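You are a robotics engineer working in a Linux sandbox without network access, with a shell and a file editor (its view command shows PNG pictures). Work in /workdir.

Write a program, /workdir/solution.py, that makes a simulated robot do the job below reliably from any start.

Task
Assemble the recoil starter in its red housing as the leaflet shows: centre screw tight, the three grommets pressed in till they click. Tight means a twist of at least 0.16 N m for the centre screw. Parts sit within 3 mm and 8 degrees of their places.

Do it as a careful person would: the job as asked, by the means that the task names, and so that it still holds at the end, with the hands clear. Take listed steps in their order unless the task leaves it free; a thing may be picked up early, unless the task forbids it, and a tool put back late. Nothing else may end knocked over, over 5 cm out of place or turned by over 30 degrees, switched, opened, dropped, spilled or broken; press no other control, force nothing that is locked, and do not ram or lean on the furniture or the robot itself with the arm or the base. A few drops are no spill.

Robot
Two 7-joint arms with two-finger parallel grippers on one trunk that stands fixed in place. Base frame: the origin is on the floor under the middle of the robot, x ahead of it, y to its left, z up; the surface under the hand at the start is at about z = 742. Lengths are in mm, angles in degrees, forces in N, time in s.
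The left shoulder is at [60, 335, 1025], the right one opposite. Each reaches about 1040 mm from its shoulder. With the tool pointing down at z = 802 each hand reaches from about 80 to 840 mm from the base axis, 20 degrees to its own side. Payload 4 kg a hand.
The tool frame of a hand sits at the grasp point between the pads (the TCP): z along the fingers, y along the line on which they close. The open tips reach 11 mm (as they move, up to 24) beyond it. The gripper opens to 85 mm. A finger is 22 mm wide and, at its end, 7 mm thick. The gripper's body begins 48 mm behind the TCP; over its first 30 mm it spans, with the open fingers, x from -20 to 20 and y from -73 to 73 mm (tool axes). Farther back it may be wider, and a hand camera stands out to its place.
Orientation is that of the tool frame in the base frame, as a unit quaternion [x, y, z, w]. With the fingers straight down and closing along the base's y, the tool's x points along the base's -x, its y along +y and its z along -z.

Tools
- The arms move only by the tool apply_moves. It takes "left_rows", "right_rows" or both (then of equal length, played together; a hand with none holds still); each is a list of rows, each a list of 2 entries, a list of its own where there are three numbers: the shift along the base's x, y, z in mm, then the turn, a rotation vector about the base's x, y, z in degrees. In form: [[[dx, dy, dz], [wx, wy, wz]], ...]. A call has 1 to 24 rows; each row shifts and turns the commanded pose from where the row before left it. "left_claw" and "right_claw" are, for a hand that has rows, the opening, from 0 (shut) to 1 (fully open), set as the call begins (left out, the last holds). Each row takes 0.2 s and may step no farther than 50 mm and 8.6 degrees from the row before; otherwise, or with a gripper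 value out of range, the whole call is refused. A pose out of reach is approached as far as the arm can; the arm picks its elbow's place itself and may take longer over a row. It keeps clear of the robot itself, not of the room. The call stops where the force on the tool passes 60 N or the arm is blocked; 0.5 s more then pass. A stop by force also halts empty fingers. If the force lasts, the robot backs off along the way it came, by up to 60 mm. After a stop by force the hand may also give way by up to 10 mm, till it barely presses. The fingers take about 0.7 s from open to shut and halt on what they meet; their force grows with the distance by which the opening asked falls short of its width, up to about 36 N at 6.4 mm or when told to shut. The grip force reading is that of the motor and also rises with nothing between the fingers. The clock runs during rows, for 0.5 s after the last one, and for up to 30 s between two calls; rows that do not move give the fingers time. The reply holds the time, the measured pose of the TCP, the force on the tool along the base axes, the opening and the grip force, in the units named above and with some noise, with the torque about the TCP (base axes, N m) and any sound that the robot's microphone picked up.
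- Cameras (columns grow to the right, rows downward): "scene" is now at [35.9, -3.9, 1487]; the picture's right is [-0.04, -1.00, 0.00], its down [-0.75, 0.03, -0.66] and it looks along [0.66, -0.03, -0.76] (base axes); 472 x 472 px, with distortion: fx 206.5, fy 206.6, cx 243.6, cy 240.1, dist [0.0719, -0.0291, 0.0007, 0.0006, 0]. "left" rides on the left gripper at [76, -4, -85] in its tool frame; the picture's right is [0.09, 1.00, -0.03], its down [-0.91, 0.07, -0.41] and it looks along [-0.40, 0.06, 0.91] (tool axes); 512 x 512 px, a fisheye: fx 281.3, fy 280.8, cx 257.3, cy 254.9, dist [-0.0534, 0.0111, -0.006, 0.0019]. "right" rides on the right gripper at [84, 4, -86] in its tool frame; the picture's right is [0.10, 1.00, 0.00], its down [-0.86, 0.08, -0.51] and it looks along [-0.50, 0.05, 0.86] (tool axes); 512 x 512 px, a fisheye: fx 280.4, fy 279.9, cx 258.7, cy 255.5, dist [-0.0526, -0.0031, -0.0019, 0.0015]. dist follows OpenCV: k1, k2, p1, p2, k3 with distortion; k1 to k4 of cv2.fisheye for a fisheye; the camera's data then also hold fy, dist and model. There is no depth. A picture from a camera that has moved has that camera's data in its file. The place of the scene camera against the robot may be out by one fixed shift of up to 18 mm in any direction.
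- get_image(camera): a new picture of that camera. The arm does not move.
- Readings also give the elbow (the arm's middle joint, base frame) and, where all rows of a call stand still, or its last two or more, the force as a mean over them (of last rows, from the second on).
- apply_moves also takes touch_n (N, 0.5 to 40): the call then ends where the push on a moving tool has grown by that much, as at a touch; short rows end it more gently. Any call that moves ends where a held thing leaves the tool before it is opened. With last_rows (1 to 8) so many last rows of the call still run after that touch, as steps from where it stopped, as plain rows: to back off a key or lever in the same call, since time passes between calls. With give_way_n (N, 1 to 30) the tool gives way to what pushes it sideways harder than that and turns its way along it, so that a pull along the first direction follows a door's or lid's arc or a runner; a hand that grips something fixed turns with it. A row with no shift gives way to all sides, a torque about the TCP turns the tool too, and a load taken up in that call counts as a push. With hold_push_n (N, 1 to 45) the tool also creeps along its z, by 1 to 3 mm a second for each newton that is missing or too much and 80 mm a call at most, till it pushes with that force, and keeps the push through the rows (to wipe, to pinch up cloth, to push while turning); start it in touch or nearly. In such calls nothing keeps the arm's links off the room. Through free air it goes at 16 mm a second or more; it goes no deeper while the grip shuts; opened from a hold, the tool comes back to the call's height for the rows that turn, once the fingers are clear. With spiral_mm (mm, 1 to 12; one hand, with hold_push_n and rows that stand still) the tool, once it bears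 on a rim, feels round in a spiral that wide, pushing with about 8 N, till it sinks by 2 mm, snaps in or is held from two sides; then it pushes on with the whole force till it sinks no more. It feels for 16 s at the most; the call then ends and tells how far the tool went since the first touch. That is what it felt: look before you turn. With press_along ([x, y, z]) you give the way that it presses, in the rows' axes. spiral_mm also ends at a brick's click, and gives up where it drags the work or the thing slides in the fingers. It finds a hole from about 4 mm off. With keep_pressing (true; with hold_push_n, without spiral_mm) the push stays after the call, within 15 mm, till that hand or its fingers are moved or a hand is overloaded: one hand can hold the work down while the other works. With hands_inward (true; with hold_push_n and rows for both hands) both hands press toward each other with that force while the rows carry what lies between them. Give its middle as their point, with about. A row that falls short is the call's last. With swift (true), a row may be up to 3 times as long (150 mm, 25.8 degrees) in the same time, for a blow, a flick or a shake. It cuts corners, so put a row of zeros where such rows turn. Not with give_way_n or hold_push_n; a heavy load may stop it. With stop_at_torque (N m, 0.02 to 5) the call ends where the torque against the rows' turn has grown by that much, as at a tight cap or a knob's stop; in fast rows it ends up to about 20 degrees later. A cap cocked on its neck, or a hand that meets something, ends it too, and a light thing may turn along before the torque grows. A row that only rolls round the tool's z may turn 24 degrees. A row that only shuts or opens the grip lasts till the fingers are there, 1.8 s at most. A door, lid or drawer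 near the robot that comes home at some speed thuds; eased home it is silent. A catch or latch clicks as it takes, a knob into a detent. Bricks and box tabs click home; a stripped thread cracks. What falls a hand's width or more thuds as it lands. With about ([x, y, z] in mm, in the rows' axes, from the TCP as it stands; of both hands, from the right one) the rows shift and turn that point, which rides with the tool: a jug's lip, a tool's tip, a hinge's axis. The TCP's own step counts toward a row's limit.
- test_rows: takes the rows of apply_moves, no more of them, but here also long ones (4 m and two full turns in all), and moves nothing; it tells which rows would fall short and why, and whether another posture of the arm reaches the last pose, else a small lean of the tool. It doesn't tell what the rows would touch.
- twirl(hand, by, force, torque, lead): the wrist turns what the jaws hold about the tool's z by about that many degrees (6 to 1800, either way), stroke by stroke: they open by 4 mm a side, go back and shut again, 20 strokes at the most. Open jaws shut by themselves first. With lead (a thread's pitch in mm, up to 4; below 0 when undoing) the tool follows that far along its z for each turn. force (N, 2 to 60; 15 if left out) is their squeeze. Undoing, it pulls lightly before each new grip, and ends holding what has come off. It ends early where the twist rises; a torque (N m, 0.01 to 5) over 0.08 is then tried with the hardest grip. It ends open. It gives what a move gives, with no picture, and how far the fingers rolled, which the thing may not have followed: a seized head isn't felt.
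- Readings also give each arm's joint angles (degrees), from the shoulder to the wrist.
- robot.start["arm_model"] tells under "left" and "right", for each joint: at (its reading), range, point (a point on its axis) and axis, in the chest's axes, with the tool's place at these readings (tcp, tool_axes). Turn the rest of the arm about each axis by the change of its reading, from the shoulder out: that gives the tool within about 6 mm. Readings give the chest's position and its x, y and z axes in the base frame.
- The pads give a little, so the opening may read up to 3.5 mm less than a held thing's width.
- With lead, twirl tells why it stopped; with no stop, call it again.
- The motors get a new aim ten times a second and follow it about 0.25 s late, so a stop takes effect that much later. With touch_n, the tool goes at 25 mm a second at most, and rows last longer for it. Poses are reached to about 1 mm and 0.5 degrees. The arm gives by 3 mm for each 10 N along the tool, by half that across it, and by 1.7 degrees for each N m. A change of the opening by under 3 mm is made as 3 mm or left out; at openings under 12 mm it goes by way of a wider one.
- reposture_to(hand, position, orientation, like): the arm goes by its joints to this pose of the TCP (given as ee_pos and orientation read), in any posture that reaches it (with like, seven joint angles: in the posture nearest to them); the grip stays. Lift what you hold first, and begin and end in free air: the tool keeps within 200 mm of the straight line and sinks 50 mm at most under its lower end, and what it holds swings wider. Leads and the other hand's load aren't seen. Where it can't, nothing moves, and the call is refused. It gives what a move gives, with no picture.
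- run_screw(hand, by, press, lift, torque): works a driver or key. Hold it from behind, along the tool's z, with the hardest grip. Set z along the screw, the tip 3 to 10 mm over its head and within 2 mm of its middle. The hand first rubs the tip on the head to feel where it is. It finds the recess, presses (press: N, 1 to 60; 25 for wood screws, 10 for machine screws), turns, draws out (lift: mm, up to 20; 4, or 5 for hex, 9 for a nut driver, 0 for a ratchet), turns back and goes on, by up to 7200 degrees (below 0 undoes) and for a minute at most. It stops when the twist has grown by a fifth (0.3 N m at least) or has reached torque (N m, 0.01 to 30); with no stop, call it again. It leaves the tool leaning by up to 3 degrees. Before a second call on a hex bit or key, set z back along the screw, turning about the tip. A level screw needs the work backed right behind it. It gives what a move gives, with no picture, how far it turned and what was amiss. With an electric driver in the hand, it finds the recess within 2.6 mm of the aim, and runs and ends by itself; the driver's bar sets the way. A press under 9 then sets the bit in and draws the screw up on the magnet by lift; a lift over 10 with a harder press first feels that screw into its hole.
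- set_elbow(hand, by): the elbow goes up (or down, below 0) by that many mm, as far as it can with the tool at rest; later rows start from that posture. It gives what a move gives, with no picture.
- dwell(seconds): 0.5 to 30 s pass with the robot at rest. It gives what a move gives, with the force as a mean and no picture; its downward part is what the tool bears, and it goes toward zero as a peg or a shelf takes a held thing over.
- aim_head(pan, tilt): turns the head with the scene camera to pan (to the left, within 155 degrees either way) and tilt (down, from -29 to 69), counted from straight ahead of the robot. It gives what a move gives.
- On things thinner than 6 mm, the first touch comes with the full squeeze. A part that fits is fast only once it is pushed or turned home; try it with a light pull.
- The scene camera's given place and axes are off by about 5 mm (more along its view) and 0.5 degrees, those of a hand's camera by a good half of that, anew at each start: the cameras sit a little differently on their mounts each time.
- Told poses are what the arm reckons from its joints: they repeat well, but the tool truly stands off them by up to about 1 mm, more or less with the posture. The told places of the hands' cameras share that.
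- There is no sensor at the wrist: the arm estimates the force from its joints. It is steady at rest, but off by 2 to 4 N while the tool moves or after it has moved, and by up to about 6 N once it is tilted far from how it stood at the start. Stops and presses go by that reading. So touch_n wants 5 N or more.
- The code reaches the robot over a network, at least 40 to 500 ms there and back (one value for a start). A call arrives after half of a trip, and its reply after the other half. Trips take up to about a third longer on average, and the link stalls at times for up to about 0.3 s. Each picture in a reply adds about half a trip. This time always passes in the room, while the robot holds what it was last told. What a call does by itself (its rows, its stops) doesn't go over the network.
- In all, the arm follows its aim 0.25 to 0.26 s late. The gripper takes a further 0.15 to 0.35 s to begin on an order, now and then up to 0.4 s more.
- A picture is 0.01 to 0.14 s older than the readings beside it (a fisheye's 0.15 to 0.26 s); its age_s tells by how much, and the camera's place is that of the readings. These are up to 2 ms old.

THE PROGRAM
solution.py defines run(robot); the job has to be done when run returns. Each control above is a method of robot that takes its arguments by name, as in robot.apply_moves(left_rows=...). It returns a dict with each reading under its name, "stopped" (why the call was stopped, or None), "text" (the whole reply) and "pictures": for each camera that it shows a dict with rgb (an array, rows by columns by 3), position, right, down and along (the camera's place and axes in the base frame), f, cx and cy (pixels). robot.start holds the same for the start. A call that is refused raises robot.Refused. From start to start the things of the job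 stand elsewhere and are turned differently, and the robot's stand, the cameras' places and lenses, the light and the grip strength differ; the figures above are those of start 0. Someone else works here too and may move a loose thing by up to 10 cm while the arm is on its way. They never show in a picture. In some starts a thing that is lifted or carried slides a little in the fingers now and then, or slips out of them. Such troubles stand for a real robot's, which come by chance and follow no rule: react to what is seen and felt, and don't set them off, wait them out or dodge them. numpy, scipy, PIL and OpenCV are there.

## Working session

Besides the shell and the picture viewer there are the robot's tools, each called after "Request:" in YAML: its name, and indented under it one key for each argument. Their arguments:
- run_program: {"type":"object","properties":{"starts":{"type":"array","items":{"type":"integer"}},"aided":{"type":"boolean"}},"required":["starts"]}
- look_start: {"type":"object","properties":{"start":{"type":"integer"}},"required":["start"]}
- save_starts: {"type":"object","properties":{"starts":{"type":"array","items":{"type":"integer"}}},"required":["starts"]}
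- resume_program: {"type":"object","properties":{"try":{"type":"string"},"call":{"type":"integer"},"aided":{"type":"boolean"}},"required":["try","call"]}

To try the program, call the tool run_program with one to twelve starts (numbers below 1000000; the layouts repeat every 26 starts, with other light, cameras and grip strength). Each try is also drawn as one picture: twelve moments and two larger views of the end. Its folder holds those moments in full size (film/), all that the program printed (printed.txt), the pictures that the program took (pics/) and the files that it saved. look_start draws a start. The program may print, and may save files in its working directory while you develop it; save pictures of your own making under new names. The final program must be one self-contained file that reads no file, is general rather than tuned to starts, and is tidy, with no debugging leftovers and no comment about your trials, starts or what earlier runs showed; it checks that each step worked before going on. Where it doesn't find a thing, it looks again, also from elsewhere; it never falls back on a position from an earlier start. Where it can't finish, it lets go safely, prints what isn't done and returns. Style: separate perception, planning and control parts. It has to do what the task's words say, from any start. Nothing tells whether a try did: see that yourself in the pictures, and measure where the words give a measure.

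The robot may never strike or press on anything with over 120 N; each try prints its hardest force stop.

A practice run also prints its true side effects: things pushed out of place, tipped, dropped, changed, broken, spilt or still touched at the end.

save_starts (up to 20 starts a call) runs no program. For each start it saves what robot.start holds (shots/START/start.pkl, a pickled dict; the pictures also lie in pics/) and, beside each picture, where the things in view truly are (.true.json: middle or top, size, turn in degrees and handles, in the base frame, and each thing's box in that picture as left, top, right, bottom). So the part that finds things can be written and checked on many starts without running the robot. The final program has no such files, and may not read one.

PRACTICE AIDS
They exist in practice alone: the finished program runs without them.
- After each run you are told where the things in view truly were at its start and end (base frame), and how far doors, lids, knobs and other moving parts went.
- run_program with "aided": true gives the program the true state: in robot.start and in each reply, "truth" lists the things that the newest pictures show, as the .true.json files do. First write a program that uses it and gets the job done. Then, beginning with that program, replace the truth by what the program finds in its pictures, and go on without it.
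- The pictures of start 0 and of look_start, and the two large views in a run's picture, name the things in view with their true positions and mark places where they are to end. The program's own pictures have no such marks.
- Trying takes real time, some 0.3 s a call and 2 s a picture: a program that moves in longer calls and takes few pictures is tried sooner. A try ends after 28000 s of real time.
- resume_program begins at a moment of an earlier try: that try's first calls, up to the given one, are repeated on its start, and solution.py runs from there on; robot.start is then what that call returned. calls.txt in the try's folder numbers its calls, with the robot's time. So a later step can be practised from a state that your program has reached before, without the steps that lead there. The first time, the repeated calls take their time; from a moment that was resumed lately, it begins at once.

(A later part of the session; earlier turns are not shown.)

Request:
run_program:
  starts: [0,5]
  aided: true

```text
start 0: the program ran to its end; ended at 390 s after 174 calls; force stops 0; side effects: none; picture: runs/022_start0/film.png
truly, at the start (base frame, mm): red starter housing middle [659.0, 16.0, 765.0], turned -87.0 degrees; spring cassette middle [525.0, 104.0, 748.0], turned -54.0 degrees; starter shim middle [629.0, -131.0, 758.0], turned -102.0 degrees; white rope pulley middle [697.0, 169.0, 755.0], turned -102.0 degrees; black pawl middle [710.0, -136.0, 756.0], turned -3.0 degrees; black pawl middle [673.0, -134.0, 756.0], turned 10.0 degrees; friction spring middle [615.0, -186.0, 756.0], turned -74.0 degrees; gold friction plate middle [526.0, 281.0, 747.0], turned -88.0 degrees; centre screw middle [708.0, -164.0, 760.0], turned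 -84.0 degrees; rubber grommet middle [558.0, -101.0, 761.0], turned -96.0 degrees; rubber grommet middle [535.0, -151.0, 761.0], turned -94.0 degrees; rubber grommet middle [550.0, -177.0, 761.0], turned -96.0 degrees; orange ring nut middle [625.0, -392.0, 753.0], turned -39.0 degrees; iron impeller middle [529.0, -487.0, 755.0], turned -116.0 degrees; red neck ring middle [615.0, -465.0, 745.0]; grey hose tail middle [726.0, -405.0, 765.0], turned -90.0 degrees
truly, at the end (base frame, mm): red starter housing middle [658.0, 15.0, 765.0], turned -88.0 degrees; white rope pulley middle [650.0, 15.0, 772.0], turned -87.0 degrees; black pawl middle [710.0, -136.0, 756.0], turned -3.0 degrees; black pawl middle [657.0, -4.0, 782.0], turned -87.0 degrees; friction spring middle [615.0, -186.0, 756.0], turned -74.0 degrees; gold friction plate middle [526.0, 281.0, 747.0], turned -88.0 degrees; rubber grommet middle [558.0, -101.0, 761.0], turned -96.0 degrees; rubber grommet middle [535.0, -151.0, 761.0], turned -94.0 degrees; rubber grommet middle [550.0, -177.0, 761.0], turned -96.0 degrees; iron impeller middle [529.0, -487.0, 755.0], turned -116.0 degrees; new filter middle [558.0, 516.0, 768.0], turned -61.0 degrees; orange ring nut middle [625.0, -392.0, 753.0], turned -39.0 degrees; cream diffuser middle [454.0, -613.0, 768.0], turned -66.0 degrees; red neck ring middle [615.0, -465.0, 745.0]; grey hose tail middle [726.0, -405.0, 765.0], turned -90.0 degrees; blue pump casing middle [664.0, -586.0, 776.0], turned -96.0 degrees
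4 0.83
  grasp left 1.9 [-0.  0. 36.] [ 0. -0.  3.] [0.  0.  5.3] 9
  down False [ 0.4 -0.  -0. ]
  width 0.0
  load [-0.4 -0.1  0.1] [-0.1 -0.2 -0.3] 0.81 58.7
  load [-0. -0.  0.] [ 0.1 -0.1 -0. ] 0.89 58.7
  housing [ 0.3 -0.3 -0. ] 0.1 0.78
  insert [ 0.2 -0.5  0. ] False [ 0.4 -1.  -0.1] 6 call 50
  housing [-0.2 -0.6  0.2] -0.1 0.71
  sits [ 0.4  0.3 -0.2] 1.0 -169.0 0.9
  housing [ 0.1 -0.1 -0.1] -0.0 0.74
  sits [ 0.3  0.4 -0.1] 0.6 -0.1 0.89
== fit the shim 59
  see shim [ 628.4 -129.6  756.7] 20 -1 0.82
  grasp right 6.4 [  -2.   -0. -110.] [ -3. -22.  -8.] [ 0.  0. -2.] 9
  down False [-0.2  0.1  0.2]
  width -0.3
  load [-1.   0.1 -0. ] [ 0.2  1.5 -3.3] 0.52 30.0
  load [0.1 0.1 0. ] [ 0.1  0.6 -0.9] 0.69 30.0
  housing [-0.8  1.1 -0.2] -0.2 0.69
  insert [-0.1 -0.   0.1] True [ 0.6 -0.   7. ] 2 call 86
  housing [-0.4  0.1 -0.1] -0.0 0.67
  sits [-0.5 -0.  -0. ] 1.8 0 0.87
== fit the rope pulley 91
  see pulley [696.9 168.8 742.7] 0 -102 0.73
  grasp left 0.1 [ 0. -0. 38.] [ 0.  0. 52.] [-0.  0. 12.] 9
  down False [-0.1 -0.1 -0.3]
  width 0.2
  load [ 0.3 -0.1  0.3] [0.1 0.2 0.1] 0.84 56.8
  load [ 0.1 -0.   0. ] [ 0.   0.2 -0. ] 0.78 56.8
  housing [ 0.9 -1.2  0.2] 0.1 0.78
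  insert [-0.2  0.   0. ] True [-0.1 -0.1 -0.2] 6 call 116
  housing [-0.  -0.1  0.2] 0.1 0.57
  sits [ 0.1 -0.2 -0. ] 0.2 -0.1 0.76
== fit the pawl 121
  see pawl [ 673.5 -139.6  751.7] 0 10 0.83
  grasp right 9.5 [-0. -0. -1.] [ -0.  -0. -99.] [5.1 5.7 1.8] 9
  down False [ 0.3 -0.1 -0.5]
  width 0.2
  load [ 0.2  0.2 -0. ] [ 0.  -0.5  0.3] 0.53 24.1
  load [-0.3 -0.1 -0.1] [ 0.   0.3 -1.2] 0.75 24.1
  housing [-0.7  1.1 -0.3] -0.1 0.82
  pulley [ 0.  -0.1 17.3] -0.6 0.61
  insert [-0.2 -0.1 -0.1] False [ 0.4  0.2 -1.2] 2 call 152
  housing [-0.3  0.1 -0. ] -0.0 0.8
  sits [-1.   0.4 -0.5] 2.3 2.4 0.71
== fit the pawl 157
Trying to fit the pawl: the pawl cannot be gripped as it lies.
== fit the pawl 159
Trying to fit the pawl: the pawl cannot be gripped as it lies.
== fit the pawl 161
Trying to fit the pawl: the pawl cannot be gripped as it lies.
== fit the pawl 163
Trying to fit the pawl: the pawl cannot be gripped as it lies.
== fit the pawl 165
Trying to fit the pawl: the pawl cannot be gripped as it lies.
Not done: fit the pawl, fit the friction spring, fit the friction plate, fit the centre screw, run the screw down, tighten the screw, put the screwdriver back, fit a grommet, fit a grommet, fit a grommet, press a grommet in, press a grommet in, press a grommet in.

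start 5: the program ran to its end; ended at 657 s after 347 calls; force stops 0; side effects: none; picture: runs/022_start5/film.png
truly, at the start (base frame, mm): red starter housing middle [581.0, 69.0, 766.0], turned -119.0 degrees; spring cassette middle [497.0, 217.0, 748.0], turned -33.0 degrees; starter shim middle [600.0, -54.0, 758.0], turned -81.0 degrees; white rope pulley middle [624.0, 287.0, 756.0], turned -90.0 degrees; black pawl middle [681.0, -24.0, 756.0], turned 0.0 degrees; black pawl middle [647.0, -56.0, 756.0], turned 8.0 degrees; friction spring middle [585.0, -104.0, 756.0], turned -93.0 degrees; gold friction plate middle [463.0, 332.0, 747.0], turned -86.0 degrees; centre screw middle [687.0, -71.0, 761.0], turned -76.0 degrees; rubber grommet middle [509.0, -35.0, 761.0], turned -92.0 degrees; rubber grommet middle [527.0, -71.0, 762.0], turned -86.0 degrees; rubber grommet middle [517.0, -126.0, 761.0], turned -67.0 degrees; orange ring nut middle [582.0, -284.0, 753.0], turned -60.0 degrees; red neck ring middle [594.0, -397.0, 745.0]; grey hose tail middle [663.0, -383.0, 765.0], turned -36.0 degrees; iron impeller middle [509.0, -424.0, 756.0], turned -87.0 degrees
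truly, at the end (base frame, mm): red starter housing middle [579.0, 67.0, 766.0], turned -119.0 degrees; white rope pulley middle [573.0, 71.0, 772.0], turned -124.0 degrees; black pawl middle [567.0, 52.0, 782.0], turned -120.0 degrees; gold friction plate middle [572.0, 71.0, 791.0], turned -96.0 degrees; centre screw middle [696.0, -67.0, 758.0], turned -87.0 degrees; rubber grommet middle [509.0, -35.0, 761.0], turned -92.0 degrees; rubber grommet middle [527.0, -71.0, 762.0], turned -86.0 degrees; rubber grommet middle [517.0, -126.0, 761.0], turned -67.0 degrees; iron impeller middle [509.0, -424.0, 756.0], turned -87.0 degrees; cream diffuser middle [520.0, -542.0, 768.0], turned -45.0 degrees; red neck ring middle [594.0, -397.0, 745.0]; orange ring nut middle [582.0, -284.0, 753.0], turned -60.0 degrees; new filter middle [483.0, 588.0, 768.0], turned -136.0 degrees; scrap tray middle [617.0, 479.0, 758.0], turned -52.0 degrees; grey hose tail middle [663.0, -383.0, 765.0], turned -36.0 degrees; blue pump casing middle [713.0, -492.0, 777.0], turned -86.0 degrees
 -3.8 0.75
  insert [ 0.1 -0.  -0.3] True [ 0.5  0.3 -0.4] 7 call 200
  housing [0.3 0.2 0.1] -0.0 0.82
  sits [-0.4 -0.3 -0.4] 1.3 2.0 0.64
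== fit the friction spring 205
  see spring [ 584.8 -104.2  752.6] 0 0 0.8
  grasp right 2.2 [-0. -0.  0.] [   0.   -0. -109.] [-0.  0.  2.] 9
  down False [ 0.4 -0.1  0.8]
  width -0.3
  load [-0.3  0.1  0.1] [ 0.2 -2.1  0.3] 0.53 21.1
  load [-0.  -0.2  0. ] [ 0.1 -1.   0.2] 0.53 21.1
  housing [-0.8 -0.2 -0.1] -0.0 0.8
  insert [ 0.1 -0.1 -0.4] False [ 0.6  0.9 -0.1] 6 call 231
  housing [0.1 0.4 0.1] -0.0 0.8
  sits [-1.  -0.   0.5] 1.1 0 0.79
== fit the friction plate 236
  see  plate [462.7 332.6 743. ] 0 0 0.83
  grasp left 0.5 [ 0. -0. 50.] [ 0. -0. 41.] [ 0. -0.  2.] 9
  down False [-0.2 -0.5  0.2]
  width -1.7
  load [-0.6 -0.   0. ] [ 0.1 -0.8  0.1] 0.72 52.3
  load [-0.  0. -0.] [-0.  -0.1 -0. ] 0.67 52.3
  housing [ 0.5  0.  -0. ] -0.2 0.81
  insert [-0.1  0.   0.3] True [ 0.2 -0.1  0.5] 7 call 258
  housing [ 0.3 -0.2  0. ] -0.0 0.78
  sits [0.  0.1 0.4] 1.8 0 0.75
== fit the centre screw 263
  see  screw [686.9 -71.7 753.5] 1 0 0.85
  grasp right 7.9 [ -1.   0. -90.] [-0. -0.  0.] [ 0.  -0.  12.9] 9
  down False [-0.5  0.3 -0.2]
  width -10.0
Trying to fit the centre screw: the fingers missed the centre screw.
== fit the centre screw 280
  see  screw [685.2 -71.6 753. ] 2 0 0.82
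  see  screw [685.3 -71.6 753.9] 2 0 0.8
  grasp right 7.8 [ -1.   1. -89.] [-0. -0.  0.] [-0.  -0.  12.9] 9
  down False [-0.2  0.1  0.2]
  width -10.0
Trying to fit the centre screw: the fingers missed the centre screw.
== fit the centre screw 298
  see  screw [692.6  60.4 745.6] 80 -30 0.41
  see  screw [ 881.8 -117.   748.1] 56 -81 0.73
  see  screw [ 883.1 -116.8  748.5] 56 -81 0.02
Trying to fit the centre screw: the centre screw is no longer where it was.
== fit the centre screw 312
  see  screw [ 867.6 -122.7  746.1] 69 -80 0.45
  see  screw [ 830.5 -364.8  754.4] 62 140 0.04
  see  screw [849.4  91.4 740.3] 63 -60 0.43
Trying to fit the centre screw: the centre screw was not found.
== fit the centre screw 326
  see  screw [834.7 -21.4 740.4] 76 101 0.35
  see  screw [ 829.7 -369.9  748.5] 65 140 0.02
  see  screw [845.6  89.5 741.2] 59 -60 0.5
Trying to fit the centre screw: the centre screw cannot be gripped as it lies.
Not done: fit the centre screw, run the screw down, tighten the screw, put the screwdriver back, fit a grommet, fit a grommet, fit a grommet, press a grommet in, press a grommet in, press a grommet in.
```

```bash
cd /workdir && cat mk.sh && wc -l src/* dev/*.py && cat src/10_geometry.py
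```

```text
#!/bin/bash
# usage: mk.sh [extra files]  -> joins the sources into solution.py
cat /workdir/src/*.py "$@" > /workdir/solution.py; cat /workdir/src/*.py > /workdir/dev/core.py
   373 src/10_geometry.py
   293 src/20_vision.py
   223 src/25_scene.py
   277 src/30_planning.py
   172 src/40_control.py
   426 src/50_task.py
     7 dev/a1.py
    13 dev/a2.py
    12 dev/a3.py
    15 dev/a4.py
    15 dev/a5.py
    11 dev/a6.py
     4 dev/a7.py
     8 dev/a8.py
    24 dev/base.py
  1764 dev/core.py
    11 dev/crop.py
    19 dev/dbg.py
    83 dev/efit.py
    25 dev/exp1.py
    80 dev/exp2.py
    23 dev/exp3.py
    16 dev/exp4.py
    26 dev/exp5.py
    37 dev/exp6.py
    26 dev/exp7.py
    28 dev/exp8.py
     8 dev/fromtruth.py
    43 dev/geo.py
    10 dev/lg.py
    23 dev/m1.py
    14 dev/m2.py
    14 dev/m3.py
    24 dev/m4.py
    38 dev/m5.py
    30 dev/m6.py
    12 dev/m7.py
     7 dev/m8.py
    31 dev/m9.py
    14 dev/mont.py
    57 dev/off.py
    17 dev/t2.py
    12 dev/truth.py
    10 dev/util.py
     8 dev/v1.py
    10 dev/v2.py
    10 dev/v3.py
    12 dev/v4.py
    22 dev/v5.py
    16 dev/v6.py
    13 dev/v7.py
    17 dev/v8.py
    13 dev/v9.py
  4496 total
"""Assemble the recoil starter in its red housing.

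Lengths are in mm, angles in degrees and forces in N.  A pose is a 4 x 4 matrix
that takes a thing's own frame to the robot's base frame.
"""
from dataclasses import dataclass, replace
from functools import cached_property, lru_cache
from itertools import product

import cv2
import numpy as np
from numpy.lib.stride_tricks import sliding_window_view
from numpy.linalg import inv, norm
from scipy.spatial.transform import Rotation

# =============================================================================
# Geometry
# =============================================================================

X, Y, Z = np.eye(3)


def turn(vector):
    return Rotation.from_rotvec(vector, degrees=True).as_matrix()


def turn_vector(rotation):
    return Rotation.from_matrix(rotation[:3, :3]).as_rotvec(degrees=True)


def pose(position=(0, 0, 0), rotation=np.eye(3)):
    result = np.eye(4)
    result[:3, :3], result[:3, 3] = rotation, position
    return result


def shifted(frame, shift):
    return pose(shift) @ frame


def turned(frame, vector, pivot):
    """The frame turned by a rotation vector about a point."""
    return pose(pivot, turn(vector)) @ shifted(frame, -np.asarray(pivot))


def transform(frame, points):
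    return np.asarray(points, float) @ frame[:3, :3].T + frame[:3, 3]


def unit(vectors):
    return vectors / (norm(vectors, axis=-1, keepdims=True) + 1e-12)


def bearing(angle):
    angle = np.radians(angle)
    return np.stack([np.cos(angle), np.sin(angle), np.zeros_like(angle)], -1)


def azimuth(vector):
    return np.degrees(np.arctan2(vector[1], vector[0]))


def wrap(angle, period=360):
    return (angle + period / 2) % period - period / 2


def angle_between(a, b):
    return np.degrees(np.arctan2(norm(np.cross(a, b)), np.dot(a, b)))


def swing(a, b):
    """The shortest turn, as a vector, that takes direction a to direction b."""
    return unit(np.cross(a, b)) * angle_between(a, b)


class Tube:
    """An upright cylinder or ring; a gap cuts the ring open on its -y side."""

    def __init__(self, inner, outer, bottom, top, at=(0, 0), bevel=0.0, gap=0.0):
        self.inner, self.outer, self.bottom, self.top = inner, outer, bottom, top
        self.at, self.bevel, self.gap = np.array([at[0], at[1], 0.0]), bevel, gap

    def girth(self, height):
        return self.outer

    def distance(self, points):
        """About how far the points lie outside; negative inside."""
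        x, y, z = np.moveaxis(points - self.at, -1, 0)
        radius = np.hypot(x, y)
        return np.max([self.inner - radius, radius - self.girth(z), self.bottom - z, z - self.top,
                       np.minimum(-y, self.gap - abs(x))], 0)

    def blocks(self, points, rays):
        near, far = slab(points, rays, self.bottom, self.top)
        start, along = (points - self.at)[:, :2], rays[:, :2]
        closest = np.clip(-(start * along).sum(1) / ((along ** 2).sum(1) + 1e-12), near, far)
        least, first, last = (norm(start + t[:, None] * along, axis=1) for t in (closest, near, far))
        outer = self.girth(points[:, 2] + closest * rays[:, 2])
        return (near < far) & (least < outer - 0.05) & (np.maximum(first, last) > self.inner + 0.05)

    def edges(self):
        """Yields points, tangents, the normals of the two faces that meet, and the bevel."""
        for height, up in ((self.top, 1), (self.bottom, -1)):
            for radius, side, bevel in ((self.girth(height), 1, self.bevel), (self.inner, -1, 0)):
                if radius > 0:
                    count = int(np.clip(radius * 5, 16, 96))
                    angles = (np.arange(count) + 0.5) * 360 / count
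                    yield (self.at + radius * bearing(angles) + height * Z, bearing(angles + 90),
                           side * bearing(angles), up * Z, bevel)

    def flanks(self, eye):
        """The two lines that bound the cylinder as seen from the eye."""
        distance = norm((eye - self.at)[:2])
        heights = np.arange(self.bottom + 1.5, self.top - 1, 1.2)
        if distance < self.outer + 0.25 * abs(eye[2] - self.top):
            return np.zeros((0, 3))
        radii = np.broadcast_to(self.girth(heights), heights.shape)
        angles = azimuth(eye - self.at) + np.outer((1, -1), np.degrees(np.arccos(radii / distance)))
        return (self.at + radii[:, None] * bearing(angles) + heights[:, None] * Z).reshape(-1, 3)


class Spindle(Tube):
    """An upright solid of revolution, given by pairs of height and radius."""

    def __init__(self, *profile):
        self.heights, self.radii = np.transpose(profile)
        super().__init__(0, self.radii.max(), self.heights[0], self.heights[-1])

    def girth(self, height):
        return np.interp(height, self.heights, self.radii)


class Prism:
    """An upright convex prism, with its corners counter-clockwise."""

    def __init__(self, corners, bottom, top, bevel=0.0):
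        self.corners = np.array([(x, y, 0.0) for x, y in corners])
        self.bottom, self.top, self.bevel = bottom, top, bevel
        self.sides = np.roll(self.corners, -1, 0) - self.corners
        self.normals = unit(np.cross(self.sides, Z))
        self.offsets = (self.normals * self.corners).sum(1)

    def distance(self, points):
        height = points[..., 2]
        return np.max([(points @ self.normals.T - self.offsets).max(-1), self.bottom - height, height - self.top], 0)

    def blocks(self, points, rays):
        near, far = slab(points, rays, self.bottom, self.top)
        rate = rays @ self.normals.T + 1e-12
        crossing = (self.offsets - 0.05 - points @ self.normals.T) / rate
        return (np.maximum(near, np.where(rate < 0, crossing, -np.inf).max(1))
                < np.minimum(far, np.where(rate > 0, crossing, np.inf).min(1)))

    def edges(self):
        for corner, side, normal in zip(self.corners, self.sides, self.normals):
            count = int(np.clip(norm(side) / 1.1, 1, 48))
            steps = (np.arange(count)[:, None] + 1) / (count + 1)
            for height, up in ((self.top, 1), (self.bottom, -1)):
                yield corner + steps * side + height * Z, np.tile(unit(side), (count, 1)), normal, up * Z, self.bevel

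    def flanks(self, eye):
        """The upright edges between a face that looks at the eye and one that does not."""
        facing = self.normals @ eye > self.offsets + 0.2 * abs(eye[2] - self.top)
        feet = self.corners[facing != np.roll(facing, 1)]
        return (feet[:, None] + np.arange(self.bottom + 1.5, self.top - 1, 1.5)[:, None] * Z).reshape(-1, 3)


def slab(points, rays, bottom, top):
    """The stretch of each ray that lies between two heights."""
    crossing = (np.array([[bottom + 0.05], [top - 0.05]]) - points[:, 2]) / (rays[:, 2] + 1e-12)
    return np.maximum(crossing.min(0), 0), crossing.max(0)


def box(x, y, z, bevel=0.0):
    (x0, x1), (y0, y1) = sorted(x), sorted(y)
    return Prism([(x0, y0), (x1, y0), (x1, y1), (x0, y1)], *z, bevel)


class Shape:
    """A union of solids, with sample points on the edges that the union keeps.

    period is the turn about its axis after which it looks the same; 0 if it is round.
    pieces are its parts of one colour each.
    """

    def __init__(self, name, *solids, period=0, pieces=()):
        self.name, self.solids, self.period, self.pieces = name, solids, period, pieces or (self,)
        self.height = max(solid.top for solid in solids)

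    @cached_property
    def edges(self):
        """Rows of the sharp edge's point, the point on its bevel, and the tangent."""
        rows = []
        for solid in self.solids:
            for points, tangents, out, up, bevel in solid.edges():
                filled = sum(self.distance(points + 0.15 * a * out + 0.04 * b * up) < 0
                             for a, b in product((1, -1), (1, -1)))
                drawn = points - (filled == 1)[:, None] * bevel / 2 * (out + up)
                rows.append(np.stack([points, drawn, tangents], 1)[filled % 2 == 1])
        return np.concatenate(rows)

    @cached_property
    def filling(self):
        """Sample points inside the shape."""
        corners = self.edges[:, 0]
        points = np.random.default_rng(0).uniform(corners.min(0), corners.max(0), (2000, 3))
        return points[self.distance(points) < -0.5][:80]

    @cached_property
    def radius(self):
        return norm(self.edges[:, 0, :2], axis=1).max()

    def distance(self, points):
        return np.min([solid.distance(points) for solid in self.solids], 0)

    def hides(self, points, eye):
        rays = unit(eye - points)
        return np.any([solid.blocks(points, rays) for solid in self.solids], 0)

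    def outline(self, eye):
        """Points and tangents of the edges that can be seen from the eye."""
        flanks = np.concatenate([solid.flanks(eye) for solid in self.solids])
        rows = np.concatenate([self.edges, np.stack([flanks, flanks, np.tile(Z, (len(flanks), 1))], 1)])
        rows = rows[~self.hides(rows[:, 0], eye)]
        return rows[:, 1], rows[:, 2]


@lru_cache(maxsize=256)
def seen_outline(shape, eye):
    return shape.outline(np.array(eye))


@dataclass(frozen=True, eq=False)
class Body:
    """A shape at a pose and scale; support tells how well the pictures bear it out."""
    shape: Shape
    frame: np.ndarray
    scale: float = 1.0
    support: float = 0.0

    def point(self, local):
        return transform(self.frame, np.asarray(local, float) * self.scale)

    def local(self, points):
        return (points - self.frame[:3, 3]) @ self.frame[:3, :3] / self.scale

    def at(self, frame):
        return replace(self, frame=frame)

    def moved(self, shift):
        return self.at(shifted(self.frame, shift))

    def spun(self, angle):
        return self.at(self.frame @ pose(rotation=turn(Z * angle)))

    def carried(self, motion):
        return self.at(motion @ self.frame)

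    def outline(self, eye):
        return seen_outline(self.shape, tuple(np.round(self.local(eye))))

    def apart(self, other):
        """About how far this body's points lie from those of the other."""
        spin = wrap(azimuth((inv(other.frame) @ self.frame)[:3, 0]), self.shape.period) if self.shape.period else 0
        angle = np.hypot(spin, angle_between(self.axis, other.axis))
        return np.hypot(norm(self.middle - other.middle), np.radians(angle) * self.shape.radius / 2)

    @property
    def position(self):
        return self.frame[:3, 3]

    @property
    def axis(self):
        return self.frame[:3, 2]

    @property
    def middle(self):
        return self.point(Z * self.shape.height / 2)

    @property
    def yaw(self):
        return azimuth(self.frame[:3, 0])

    @property
    def tilt(self):
        return angle_between(self.axis, Z)

    @property
    def cloud(self):
        return self.point(self.shape.edges[:, 0])


# The parts at their nominal size.  The whole kit shares one scale, which is measured.
EARS = [62 * bearing(angle) for angle in (90, 210, 330)]
PIN = 19.6
LIP = Shape("housing", Tube(51.9, 55, 26, 28))
LUGS = Shape("housing", *(Tube(4.4, 7.75, 20, 28, at=ear) for ear in EARS), period=120)
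RIM = Shape("housing", Tube(51.9, 55, 0, 28), *LUGS.solids, period=120, pieces=(LIP,))
HOUSING = Shape("housing", *RIM.solids, Tube(0, 51.9, 0, 4), Tube(29.6, 32.8, 4, 8, gap=3.6),
                Tube(3.2, 8, 4, 44, bevel=0.8), Tube(3.2, 5.1, 44, 46, bevel=0.5), period=360, pieces=(LIP,))
CASSETTE = Shape("spring cassette", Tube(27.5, 29, 0, 11), Tube(9.7, 27.5, 0, 10), Tube(8.5, 9.7, 0, 10.7),
                 box((-2.8, 2.8), (-34.9, -28.5), (0, 11)), period=360)
SHIM = Shape("shim", Tube(8.55, 15, 0, 1.6))
PULLEY = Shape("rope pulley", Tube(8.4, 48, 0, 9.9), Tube(8.4, 28, 9.9, 19),
               *(solid for s in (1, -1) for solid in (
                   Tube(0, 2.45, 19, 26, at=(s * PIN, 0), bevel=1.0),
                   box((s * 12.7, s * 14.8), (s * 8, s * 14), (19, 23)),
                   box((s * 24.3, s * 26.4), (s * 6.5, s * 10.9), (19, 23)))), period=180)
PAWL = Shape("pawl", Tube(2.95, 5.3, 0, 7.5, bevel=0.4),
             Prism([(-3.5, 3), (3.5, 3), (3.5, 18.1), (-3.5, 14.3)], 0, 7.5, bevel=0.3), period=360)
SPRING = Shape("friction spring", Tube(9.2, 10.7, 0, 8, bevel=0.4))
PLATE = Shape("friction plate", Tube(25.4, 27, 0, 9, bevel=0.3), Tube(5.6, 25.4, 0, 2))
SCREW = Shape("centre screw", Tube(0, 2.9, 0, 11.2, bevel=0.6), Tube(0, 8.5, 11.2, 12.1),
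              Tube(2.9, 5, 12.1, 16, bevel=1.0))
GROMMET = Shape("grommet", Tube(2.1, 3.75, 0, 8, bevel=0.6), Tube(2.1, 6.5, 8, 16, bevel=0.8))
RUBBER = Shape("rubber", Spindle((125, 12.6), (133, 14), (143, 15.6), (153, 16.1), (185, 16.1)))
TRIM = Shape("trim", Spindle((100, 8), (101.5, 11), (105, 13), (111, 13.2), (118, 12.4), (125, 12.2)),
             Spindle((185, 16.5), (191, 16.3), (196, 13.5), (200, 7)))
HANDLE = Shape("screwdriver", *RUBBER.solids, *TRIM.solids, pieces=(RUBBER, TRIM))
DRIVER = Shape("screwdriver", *HANDLE.solids, Spindle((0, 1), (3, 2.4), (12, 2.9), (100, 2.9)), pieces=(RUBBER, TRIM))
TRAY = Shape("tray", box((-59, 59), (-109, 109), (0, 10)), box((-53, 53), (-80.5, -58.5), (10, 19)),
             box((24, 46), (69, 91), (10, 26)), box((-49, -10), (2.4, 8.2), (10, 18)), period=360)


CORNERS = np.array(list(product((1, -1), repeat=3)))
CAMERA_BOX = ([(80, 0, -100)], [(24, 24, 24)])
HAND_BALLS = np.array([(0, 0, 5, 20), (0, 0, -35, 42), (0, 0, -80, 48), (0, 0, -130, 48), (0, 0, -190, 52),
                       (0, 0, -250, 56), (0, 0, -310, 64), (80, 0, -100, 36)], float)


def tip_reach(width):
    """How far the fingertips reach beyond the TCP at this opening."""
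    return np.sqrt(57.15 ** 2 - (width / 2 - 5.9) ** 2) - 32.9


def hand_boxes(width):
    """Centres and half sizes, in the tool frame, of boxes that hold the hand's +y half."""
    inner, tip = width / 2, tip_reach(width)
    spans = np.array([[(-11, 11), (inner, inner + 7.5), (tip - 37.5, tip)],
                      [(-8, 8), (inner + 6, inner + 13.5), (tip - 40, tip - 9)],
                      [(-20, 20), (inner + 1, inner + 33), (tip - 70, tip - 37)],
                      [(-38, 38), (-1, 64), (-80, -46)]])
    return spans.mean(2), (spans[..., 1] - spans[..., 0]) / 2


@lru_cache(maxsize=None)
def hand_shape(width):
    centres, halves = hand_boxes(width)
    return Shape("hand", *(box(*zip(centre * (1, side, 1) - half, centre * (1, side, 1) + half))
                           for centre, half in zip(centres, halves + 0.5) for side in (1, -1)))


class Pads:
    """The edges of the finger pads that a hand's own camera sees, in the tool frame."""
    height, pieces = 0.0, ()

    def __init__(self, width):
        inner, tip = width / 2, tip_reach(width)
        lines = [((-11, inner, tip - 32), (-11, inner, tip - 5), 14),
                 ((-7, inner, tip), (7, inner, tip), 10),
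                 ((11, inner + 1, tip - 3.3), (11, inner + 6, tip - 3.3), 6),
                 ((11, inner + 1.5, tip - 35), (11, inner + 1.5, tip - 5), 14),
                 ((11, inner + 6.5, tip - 35), (11, inner + 6.5, tip - 5), 14),
                 ((11, inner + 2.5, tip - 37.5), (11, inner + 5.5, tip - 37.5), 6)]
        points = np.concatenate([np.linspace(a, b, n) for a, b, n in lines])
        tangents = np.concatenate([np.tile(unit(np.subtract(b, a)), (n, 1)) for a, b, n in lines])
        self.points = np.concatenate([points, points * (1, -1, 1)])
        self.tangents = np.concatenate([tangents, tangents])

    def outline(self, eye):
        return self.points, self.tangents
```

```bash
cd /workdir && cat src/20_vision.py
```

```text
# =============================================================================
# Perception: cameras, and fitting shapes to the edges in their pictures
# =============================================================================

MARGIN = 32

# The colours that a thing can show: ranges of log(red / green), log(red / blue) and brightness.
TONES = {
    "housing": ((0.25, 3), (0.22, 3), (30, 256)),
    "tray": ((-0.1, 0.55), (0.24, 1.3), (50, 256)),
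    "spring cassette": ((-0.3, 0.3), (-0.4, 0.45), (0, 200)),
    "shim": ((-0.2, 0.5), (-0.1, 3), (70, 256)),
    "rope pulley": ((-0.2, 0.2), (-0.3, 0.4), (150, 256)),
    "pawl": ((-0.3, 0.3), (-0.4, 0.45), (0, 140)),
    "friction spring": ((-0.3, 0.35), (-0.4, 0.5), (30, 256)),
    "friction plate": ((-0.2, 0.3), (-0.05, 1.2), (40, 256)),
    "centre screw": ((-0.3, 0.25), (-0.4, 0.38), (50, 256)),
    "rubber": ((-0.3, 0.3), (-0.4, 0.45), (0, 150)),
    "trim": ((0.22, 1.2), (0.55, 3), (60, 256)),
    "grommet": ((-0.3, 0.3), (-0.4, 0.45), (0, 140)),
}


def windows(padded, pixels, reach):
    """The square patches of a padded picture round these pixels."""
    columns, rows = (np.round(pixels).astype(int) + MARGIN - reach).T
    return sliding_window_view(padded, (2 * reach + 1,) * 2)[rows, columns]


class View:
    """One fisheye picture with the pose of its camera and of the hand that carries it."""

    def __init__(self, picture, camera, tool, width):
        self.rgb = picture["rgb"]
        self.focal = np.array([picture["f"], picture.get("fy", picture["f"])])
        self.centre = np.array([picture["cx"], picture["cy"]])
        self.distortion = np.append(np.asarray(picture["dist"], float)[3::-1], 1)
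        self.camera, self.tool, self.width = camera, tool, width
        self.hand = Body(hand_shape(round(width * 2) / 2), tool)
        self.held, self.masks = [], {}

    @property
    def eye(self):
        return self.camera[:3, 3]

    @cached_property
    def smooth(self):
        return cv2.GaussianBlur(self.rgb.astype(np.float32), (0, 0), 0.6)

    def project(self, points):
        local = (points - self.eye) @ self.camera[:3, :3]
        radius = norm(local[..., :2], axis=-1) + 1e-9
        angle = np.minimum(np.arctan2(radius, local[..., 2]), 1.5)
        bent = angle * np.polyval(self.distortion, angle ** 2)
        return local[..., :2] * (bent / radius)[..., None] * self.focal + self.centre

    def rays(self, flat):
        angle = bent = norm(flat, axis=-1, keepdims=True)
        for _ in range(8):
            angle = bent / np.polyval(self.distortion, angle ** 2)
        return np.concatenate([unit(flat) * np.sin(angle), np.cos(angle)], -1)

    def on_plane(self, pixels, height):
        """Where the rays through these pixels meet a level plane."""
        rays = self.rays((pixels - self.centre) / self.focal) @ self.camera[:3, :3].T
        return self.eye + rays * (height - self.eye[2]) / rays[..., 2:]

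    def inside(self, pixels):
        size = np.array(self.rgb.shape[1::-1])
        return (((pixels > 5) & (pixels < size - 6)).all(-1)
                & (norm(pixels - size / 2, axis=-1) < 0.53 * size[0]))

    def sees(self, points, others=()):
        seen = self.inside(self.project(points))
        rays = unit(self.eye - points)
        for other in (self.hand, *self.held, *others):
            size = np.hypot(other.shape.radius, other.shape.height) * other.scale
            if other is self.hand or (norm(np.cross(other.middle - points, rays), axis=1) < size).any():
                lifted = points + (0 if other is self.hand else 2) * rays
                seen &= ~other.shape.hides(other.local(lifted), other.local(self.eye))
        return seen

    def outline(self, body, others=()):
        """The body's visible edge samples: points, pixels and normals in the picture."""
        local, tangents = body.outline(self.eye)
        points = body.point(local)
        if not isinstance(body.shape, Pads):
            seen = self.sees(points, others)
            points, tangents = points[seen], tangents[seen]
        pixels = self.project(points)
        along = unit(self.project(points + 0.1 * tangents @ body.frame[:3, :3].T) - pixels)
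        return points, pixels, along[:, ::-1] * (1, -1)

    def colours(self, pixels):
        grid = np.asarray(pixels, np.float32).reshape(len(pixels), -1, 2)
        values = cv2.remap(self.smooth, grid, None, cv2.INTER_CUBIC, borderMode=cv2.BORDER_REPLICATE)
        return values.reshape(*np.shape(pixels)[:-1], 3)

    def nearest_edges(self, pixels, normals, reach):
        """For each sample, the offset along its normal to the likeliest edge, and a weight."""
        steps = np.arange(-reach - 1, reach + 1.01, 0.5)
        lines = pixels[:, None] + normals[:, None] * steps[:, None]
        along = (normals[:, ::-1] * (1, -1))[:, None]
        profile = sum(self.colours(lines + k * along) for k in (-1, 0, 1)) / 3
        slope = norm(profile[:, 2:] - profile[:, :-2], axis=2)
        before, middle, after = slope[:, :-2], slope[:, 1:-1], slope[:, 2:]
        steps = steps[2:-2]
        merit = ((middle >= before) & (middle > after)) * np.sqrt(middle) * np.exp(-(steps / reach) ** 2)
        pick = np.arange(len(pixels)), merit.argmax(1)
        fine = 0.25 * (before - after)[pick] / np.minimum((before - 2 * middle + after)[pick], -1e-6)
        weight = np.clip((middle[pick] - 3) / 10, 0, 1) * (merit[pick] > 0)
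        return np.where(weight > 0, steps[pick[1]] + fine, 0), weight

    @cached_property
    def edge_directions(self):
        """A padded complex picture: twice the gradient's angle, with its strength up to 1."""
        soft = cv2.GaussianBlur(np.log(self.rgb.astype(np.float32) + 25), (0, 0), 1.0)
        gradient = (cv2.Sobel(soft, -1, 1, 0) + 1j * cv2.Sobel(soft, -1, 0, 1)) / 8
        field = (gradient ** 2).sum(2) / ((abs(gradient) ** 2).sum(2) + 0.05 ** 2)
        return np.pad(field.astype(np.complex64), MARGIN)

    @cached_property
    def tones(self):
        soft = np.pad(self.smooth, ((MARGIN, MARGIN), (MARGIN, MARGIN), (0, 0)))
        red, green, blue = np.moveaxis(np.log(soft + 15), 2, 0)
        return np.stack([red - green, red - blue, soft.max(2)], 2)

    def tinted(self, body, reach=0, others=()):
        """The share of the body that shows its own colours, for each shift of up to reach pixels."""
        share = 1.0
        for piece in body.shape.pieces:
            if piece.name not in self.masks:
                self.masks[piece.name] = cv2.inRange(self.tones, *np.transpose(TONES[piece.name])) > 0
            points = body.point(piece.filling)
            pixels = self.project(points[self.sees(points, others)])
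            share = share * windows(self.masks[piece.name], pixels, reach).sum(0) / max(len(pixels), 1)
        return share

    def match(self, body, reach, others=()):
        """How well the body's outline and colour match, for each shift of up to reach pixels."""
        _, pixels, normals = self.outline(body, others)
        if len(pixels) < 12:
            return np.zeros((2 * reach + 1,) * 2)
        keep = np.linspace(0, len(pixels) - 1, min(len(pixels), 200 if reach > 4 else 2000)).astype(int)
        weights = ((normals[keep] @ (1, -1j)) ** 2).astype(np.complex64)
        shown = np.sqrt(len(pixels) / len(body.outline(self.eye)[0]))
        agreement = np.tensordot(weights, windows(self.edge_directions, pixels[keep], reach), 1).real / len(keep)
        return agreement * shown * (0.2 + 0.8 * self.tinted(body, reach, others))


class Overhead(View):
    """A view redrawn as a plain camera would see it that looks straight down from the same eye.

    The edges of the things that are already known are blanked out.
    """

    def __init__(self, view, focal, known):
        self.camera, self.masks, half = pose(view.eye, turn(180 * X)), {}, int(1.4 * focal)
        self.focal, self.centre = np.full(2, focal), np.full(2, half)
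        pixels = np.stack(np.meshgrid(*[np.arange(2 * half)] * 2), -1)
        soft = cv2.GaussianBlur(view.rgb, (0, 0), 0.35 * view.focal[0] / focal)
        self.rgb = cv2.remap(soft, view.project(self.on_plane(pixels, 0)).astype(np.float32), None, cv2.INTER_LINEAR)
        blank = np.zeros(self.edge_directions.shape, np.uint8)
        for body in (*known, *view.held):
            cv2.fillConvexPoly(blank, cv2.convexHull(np.round(self.project(body.cloud)).astype(np.int32) + MARGIN), 1)
        self.edge_directions[cv2.dilate(blank, None, iterations=2) > 0] = 0

    def sees(self, points, others=()):
        return self.inside(self.project(points))

    def project(self, points):
        local = (points - self.eye) @ self.camera[:3, :3]
        return local[..., :2] / np.maximum(local[..., 2:], 1) * self.focal + self.centre

    def rays(self, flat):
        return np.concatenate([flat, np.ones_like(flat[..., :1])], -1)


def support(views, body, others=()):
    """The share of the body's visible outline that lies on edges, lessened if the colours are wrong."""
    hits = count = shown = 0
    for view in views:
        _, pixels, normals = view.outline(body, others)
        if len(pixels) >= 8:
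            offset, weight = view.nearest_edges(pixels, normals, 1.5)
            aligned = windows(view.edge_directions, pixels, 0).ravel() * (normals @ (1, -1j)) ** 2
            tint = min(1.0, 0.3 + np.mean(view.tinted(body, 0, others)))
            hits += tint * np.sum(weight * (abs(offset) < 1) * (abs(np.angle(aligned)) < 0.9))
            count += len(pixels)
            shown = max(shown, len(pixels) / len(body.outline(view.eye)[0]))
    return hits / max(count, 1) * min(1, shown / 0.35)


def fit(views, body, spread, axes=np.eye(3), reaches=(4, 3, 2, 1.5, 1.5), others=(), start=None):
    """Moves the body till its outline lies on the pictures' edges.

    spread tells how far the body may be off: along and about the three axes, and in
    percent of its scale.  A zero holds that freedom fixed.
    """
    spread = np.append(spread, np.zeros(7 - len(spread)))
    basis = np.eye(7)
    basis[:3, :3] = basis[3:6, 3:6] = axes
    basis = (basis * spread)[:, spread > 0]
    prior, body = body, start or body
    for reach in reaches:
        middle, slopes, offsets, weights = body.middle, [], [], []
        for view in views:
            points, pixels, normals = view.outline(body, others)
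            if len(points) < 8:
                continue
            pull = np.stack([((view.project(points + 0.1 * e) - pixels) * normals).sum(1) * 10
                             for e in (X, Y, Z)], 1)
            lever = points - middle
            slopes.append(np.column_stack([pull, np.radians(np.cross(lever, pull)), (lever * pull).sum(1) / 100]))
            offset, weight = view.nearest_edges(pixels, normals, reach)
            offsets.append(offset)
            weights.append(weight)
        if not slopes:
            return replace(body, support=0.0)
        slopes, offsets, weights = np.concatenate(slopes) @ basis, np.concatenate(offsets), np.concatenate(weights)
        drift = np.linalg.pinv(basis) @ np.r_[middle - prior.middle, turn_vector(body.frame @ inv(prior.frame)),
                                              100 * np.log(body.scale / prior.scale)]
        step = np.zeros(len(drift))
        for _ in range(5):
            trust = weights / (1 + ((offsets - slopes @ step) / (0.3 * reach)) ** 2)
            step = np.linalg.solve(slopes.T * trust @ slopes + np.eye(len(step)), slopes.T @ (trust * offsets) - drift)
        step = basis @ step
        growth, rotation = np.exp(step[6] / 100), turn(step[3:6])
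        position = middle + step[:3] + growth * rotation @ (body.position - middle)
        body = Body(body.shape, pose(position, rotation @ body.frame[:3, :3]), body.scale * growth)
    return replace(body, support=support(views, body, others))


def slide(view, body, reach, others=()):
    """Slides the body, at its height, to the best match within reach pixels."""
    scores = view.match(body, reach, others)
    row, column = np.unravel_index(scores.argmax(), scores.shape)
    middle = body.middle
    target = view.on_plane(view.project(middle) + (column - reach, row - reach), middle[2])
    return replace(body.moved(target - middle), support=scores.max()) if scores.any() else replace(body, support=0.0)


def distinct(bodies, distance, count):
    """The best supported bodies that lie apart from each other."""
    kept = []
    for body in sorted(bodies, key=lambda b: -b.support):
        if len(kept) < count and all(body.apart(other) > distance for other in kept):
            kept.append(body)
    return kept


def search(view, guesses, centre, radius, grain, known=()):
    """Slides each guess over the disc round the centre, in steps of grain mm, and lists its best places."""
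    reach, found = 26, []
    overhead = Overhead(view, (view.eye[2] - centre[2]) / grain, known)
    count = int(np.ceil(radius / ((reach - 2) * grain)))
    steps = (np.arange(count) - (count - 1) / 2) * 2 * (reach - 2) * grain
    for x, y in product(steps, steps):
        spot = centre + (x, y, 0)
        if np.hypot(x, y) < radius + reach * grain and overhead.sees(spot):
            for guess in guesses:
                found.append(slide(overhead, guess.moved((spot - guess.middle) * (1, 1, 0)), reach))
    return [body for body in found if norm((body.middle - centre)[:2]) < radius]


def triangulate(views, body, reach, spread, others=()):
    """Moves the body to where the lines of sight through its best match in each view meet."""
    stiffness, pull = np.diag(0.2 / np.square(spread[:3])), np.zeros(3)
    for view in views:
        pixels = int(np.clip(reach * view.focal[0] / norm(body.middle - view.eye), 3, MARGIN - 2))
        seen = slide(view, body, pixels, others)
        ray = unit(seen.middle - view.eye)
        across = (np.eye(3) - np.outer(ray, ray)) * min(1, max(seen.support, 0) / 0.4) ** 4
        stiffness, pull = stiffness + across, pull + across @ (seen.middle - body.middle)
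    return body.moved(np.linalg.solve(stiffness, pull))


def pad_error(views):
    """The shift and turn, in the tool frame, by which the told camera sees its own pads displaced."""
    errors, weights = [], []
    for view in views:
        pads = Body(Pads(view.width), view.tool)
        ray = unit(pads.position - view.eye)
        starts = [slide(view, pads.moved(depth * ray), 22) for depth in np.arange(-10, 10.1, 1.0)]
        seen = fit([view], pads, (4, 4, 4, 0.3, 0.3, 0.3), start=max(starts, key=lambda b: b.support),
                   reaches=(3, 2, 1.5, 1.5, 1.5))
        error = inv(view.tool) @ seen.frame
        errors.append(np.r_[error[:3, 3], turn_vector(error)])
        weights.append(seen.support ** 6 + 1e-9)
    error = np.average(errors, 0, weights)
    return pose(error[:3], turn(error[3:]))
```

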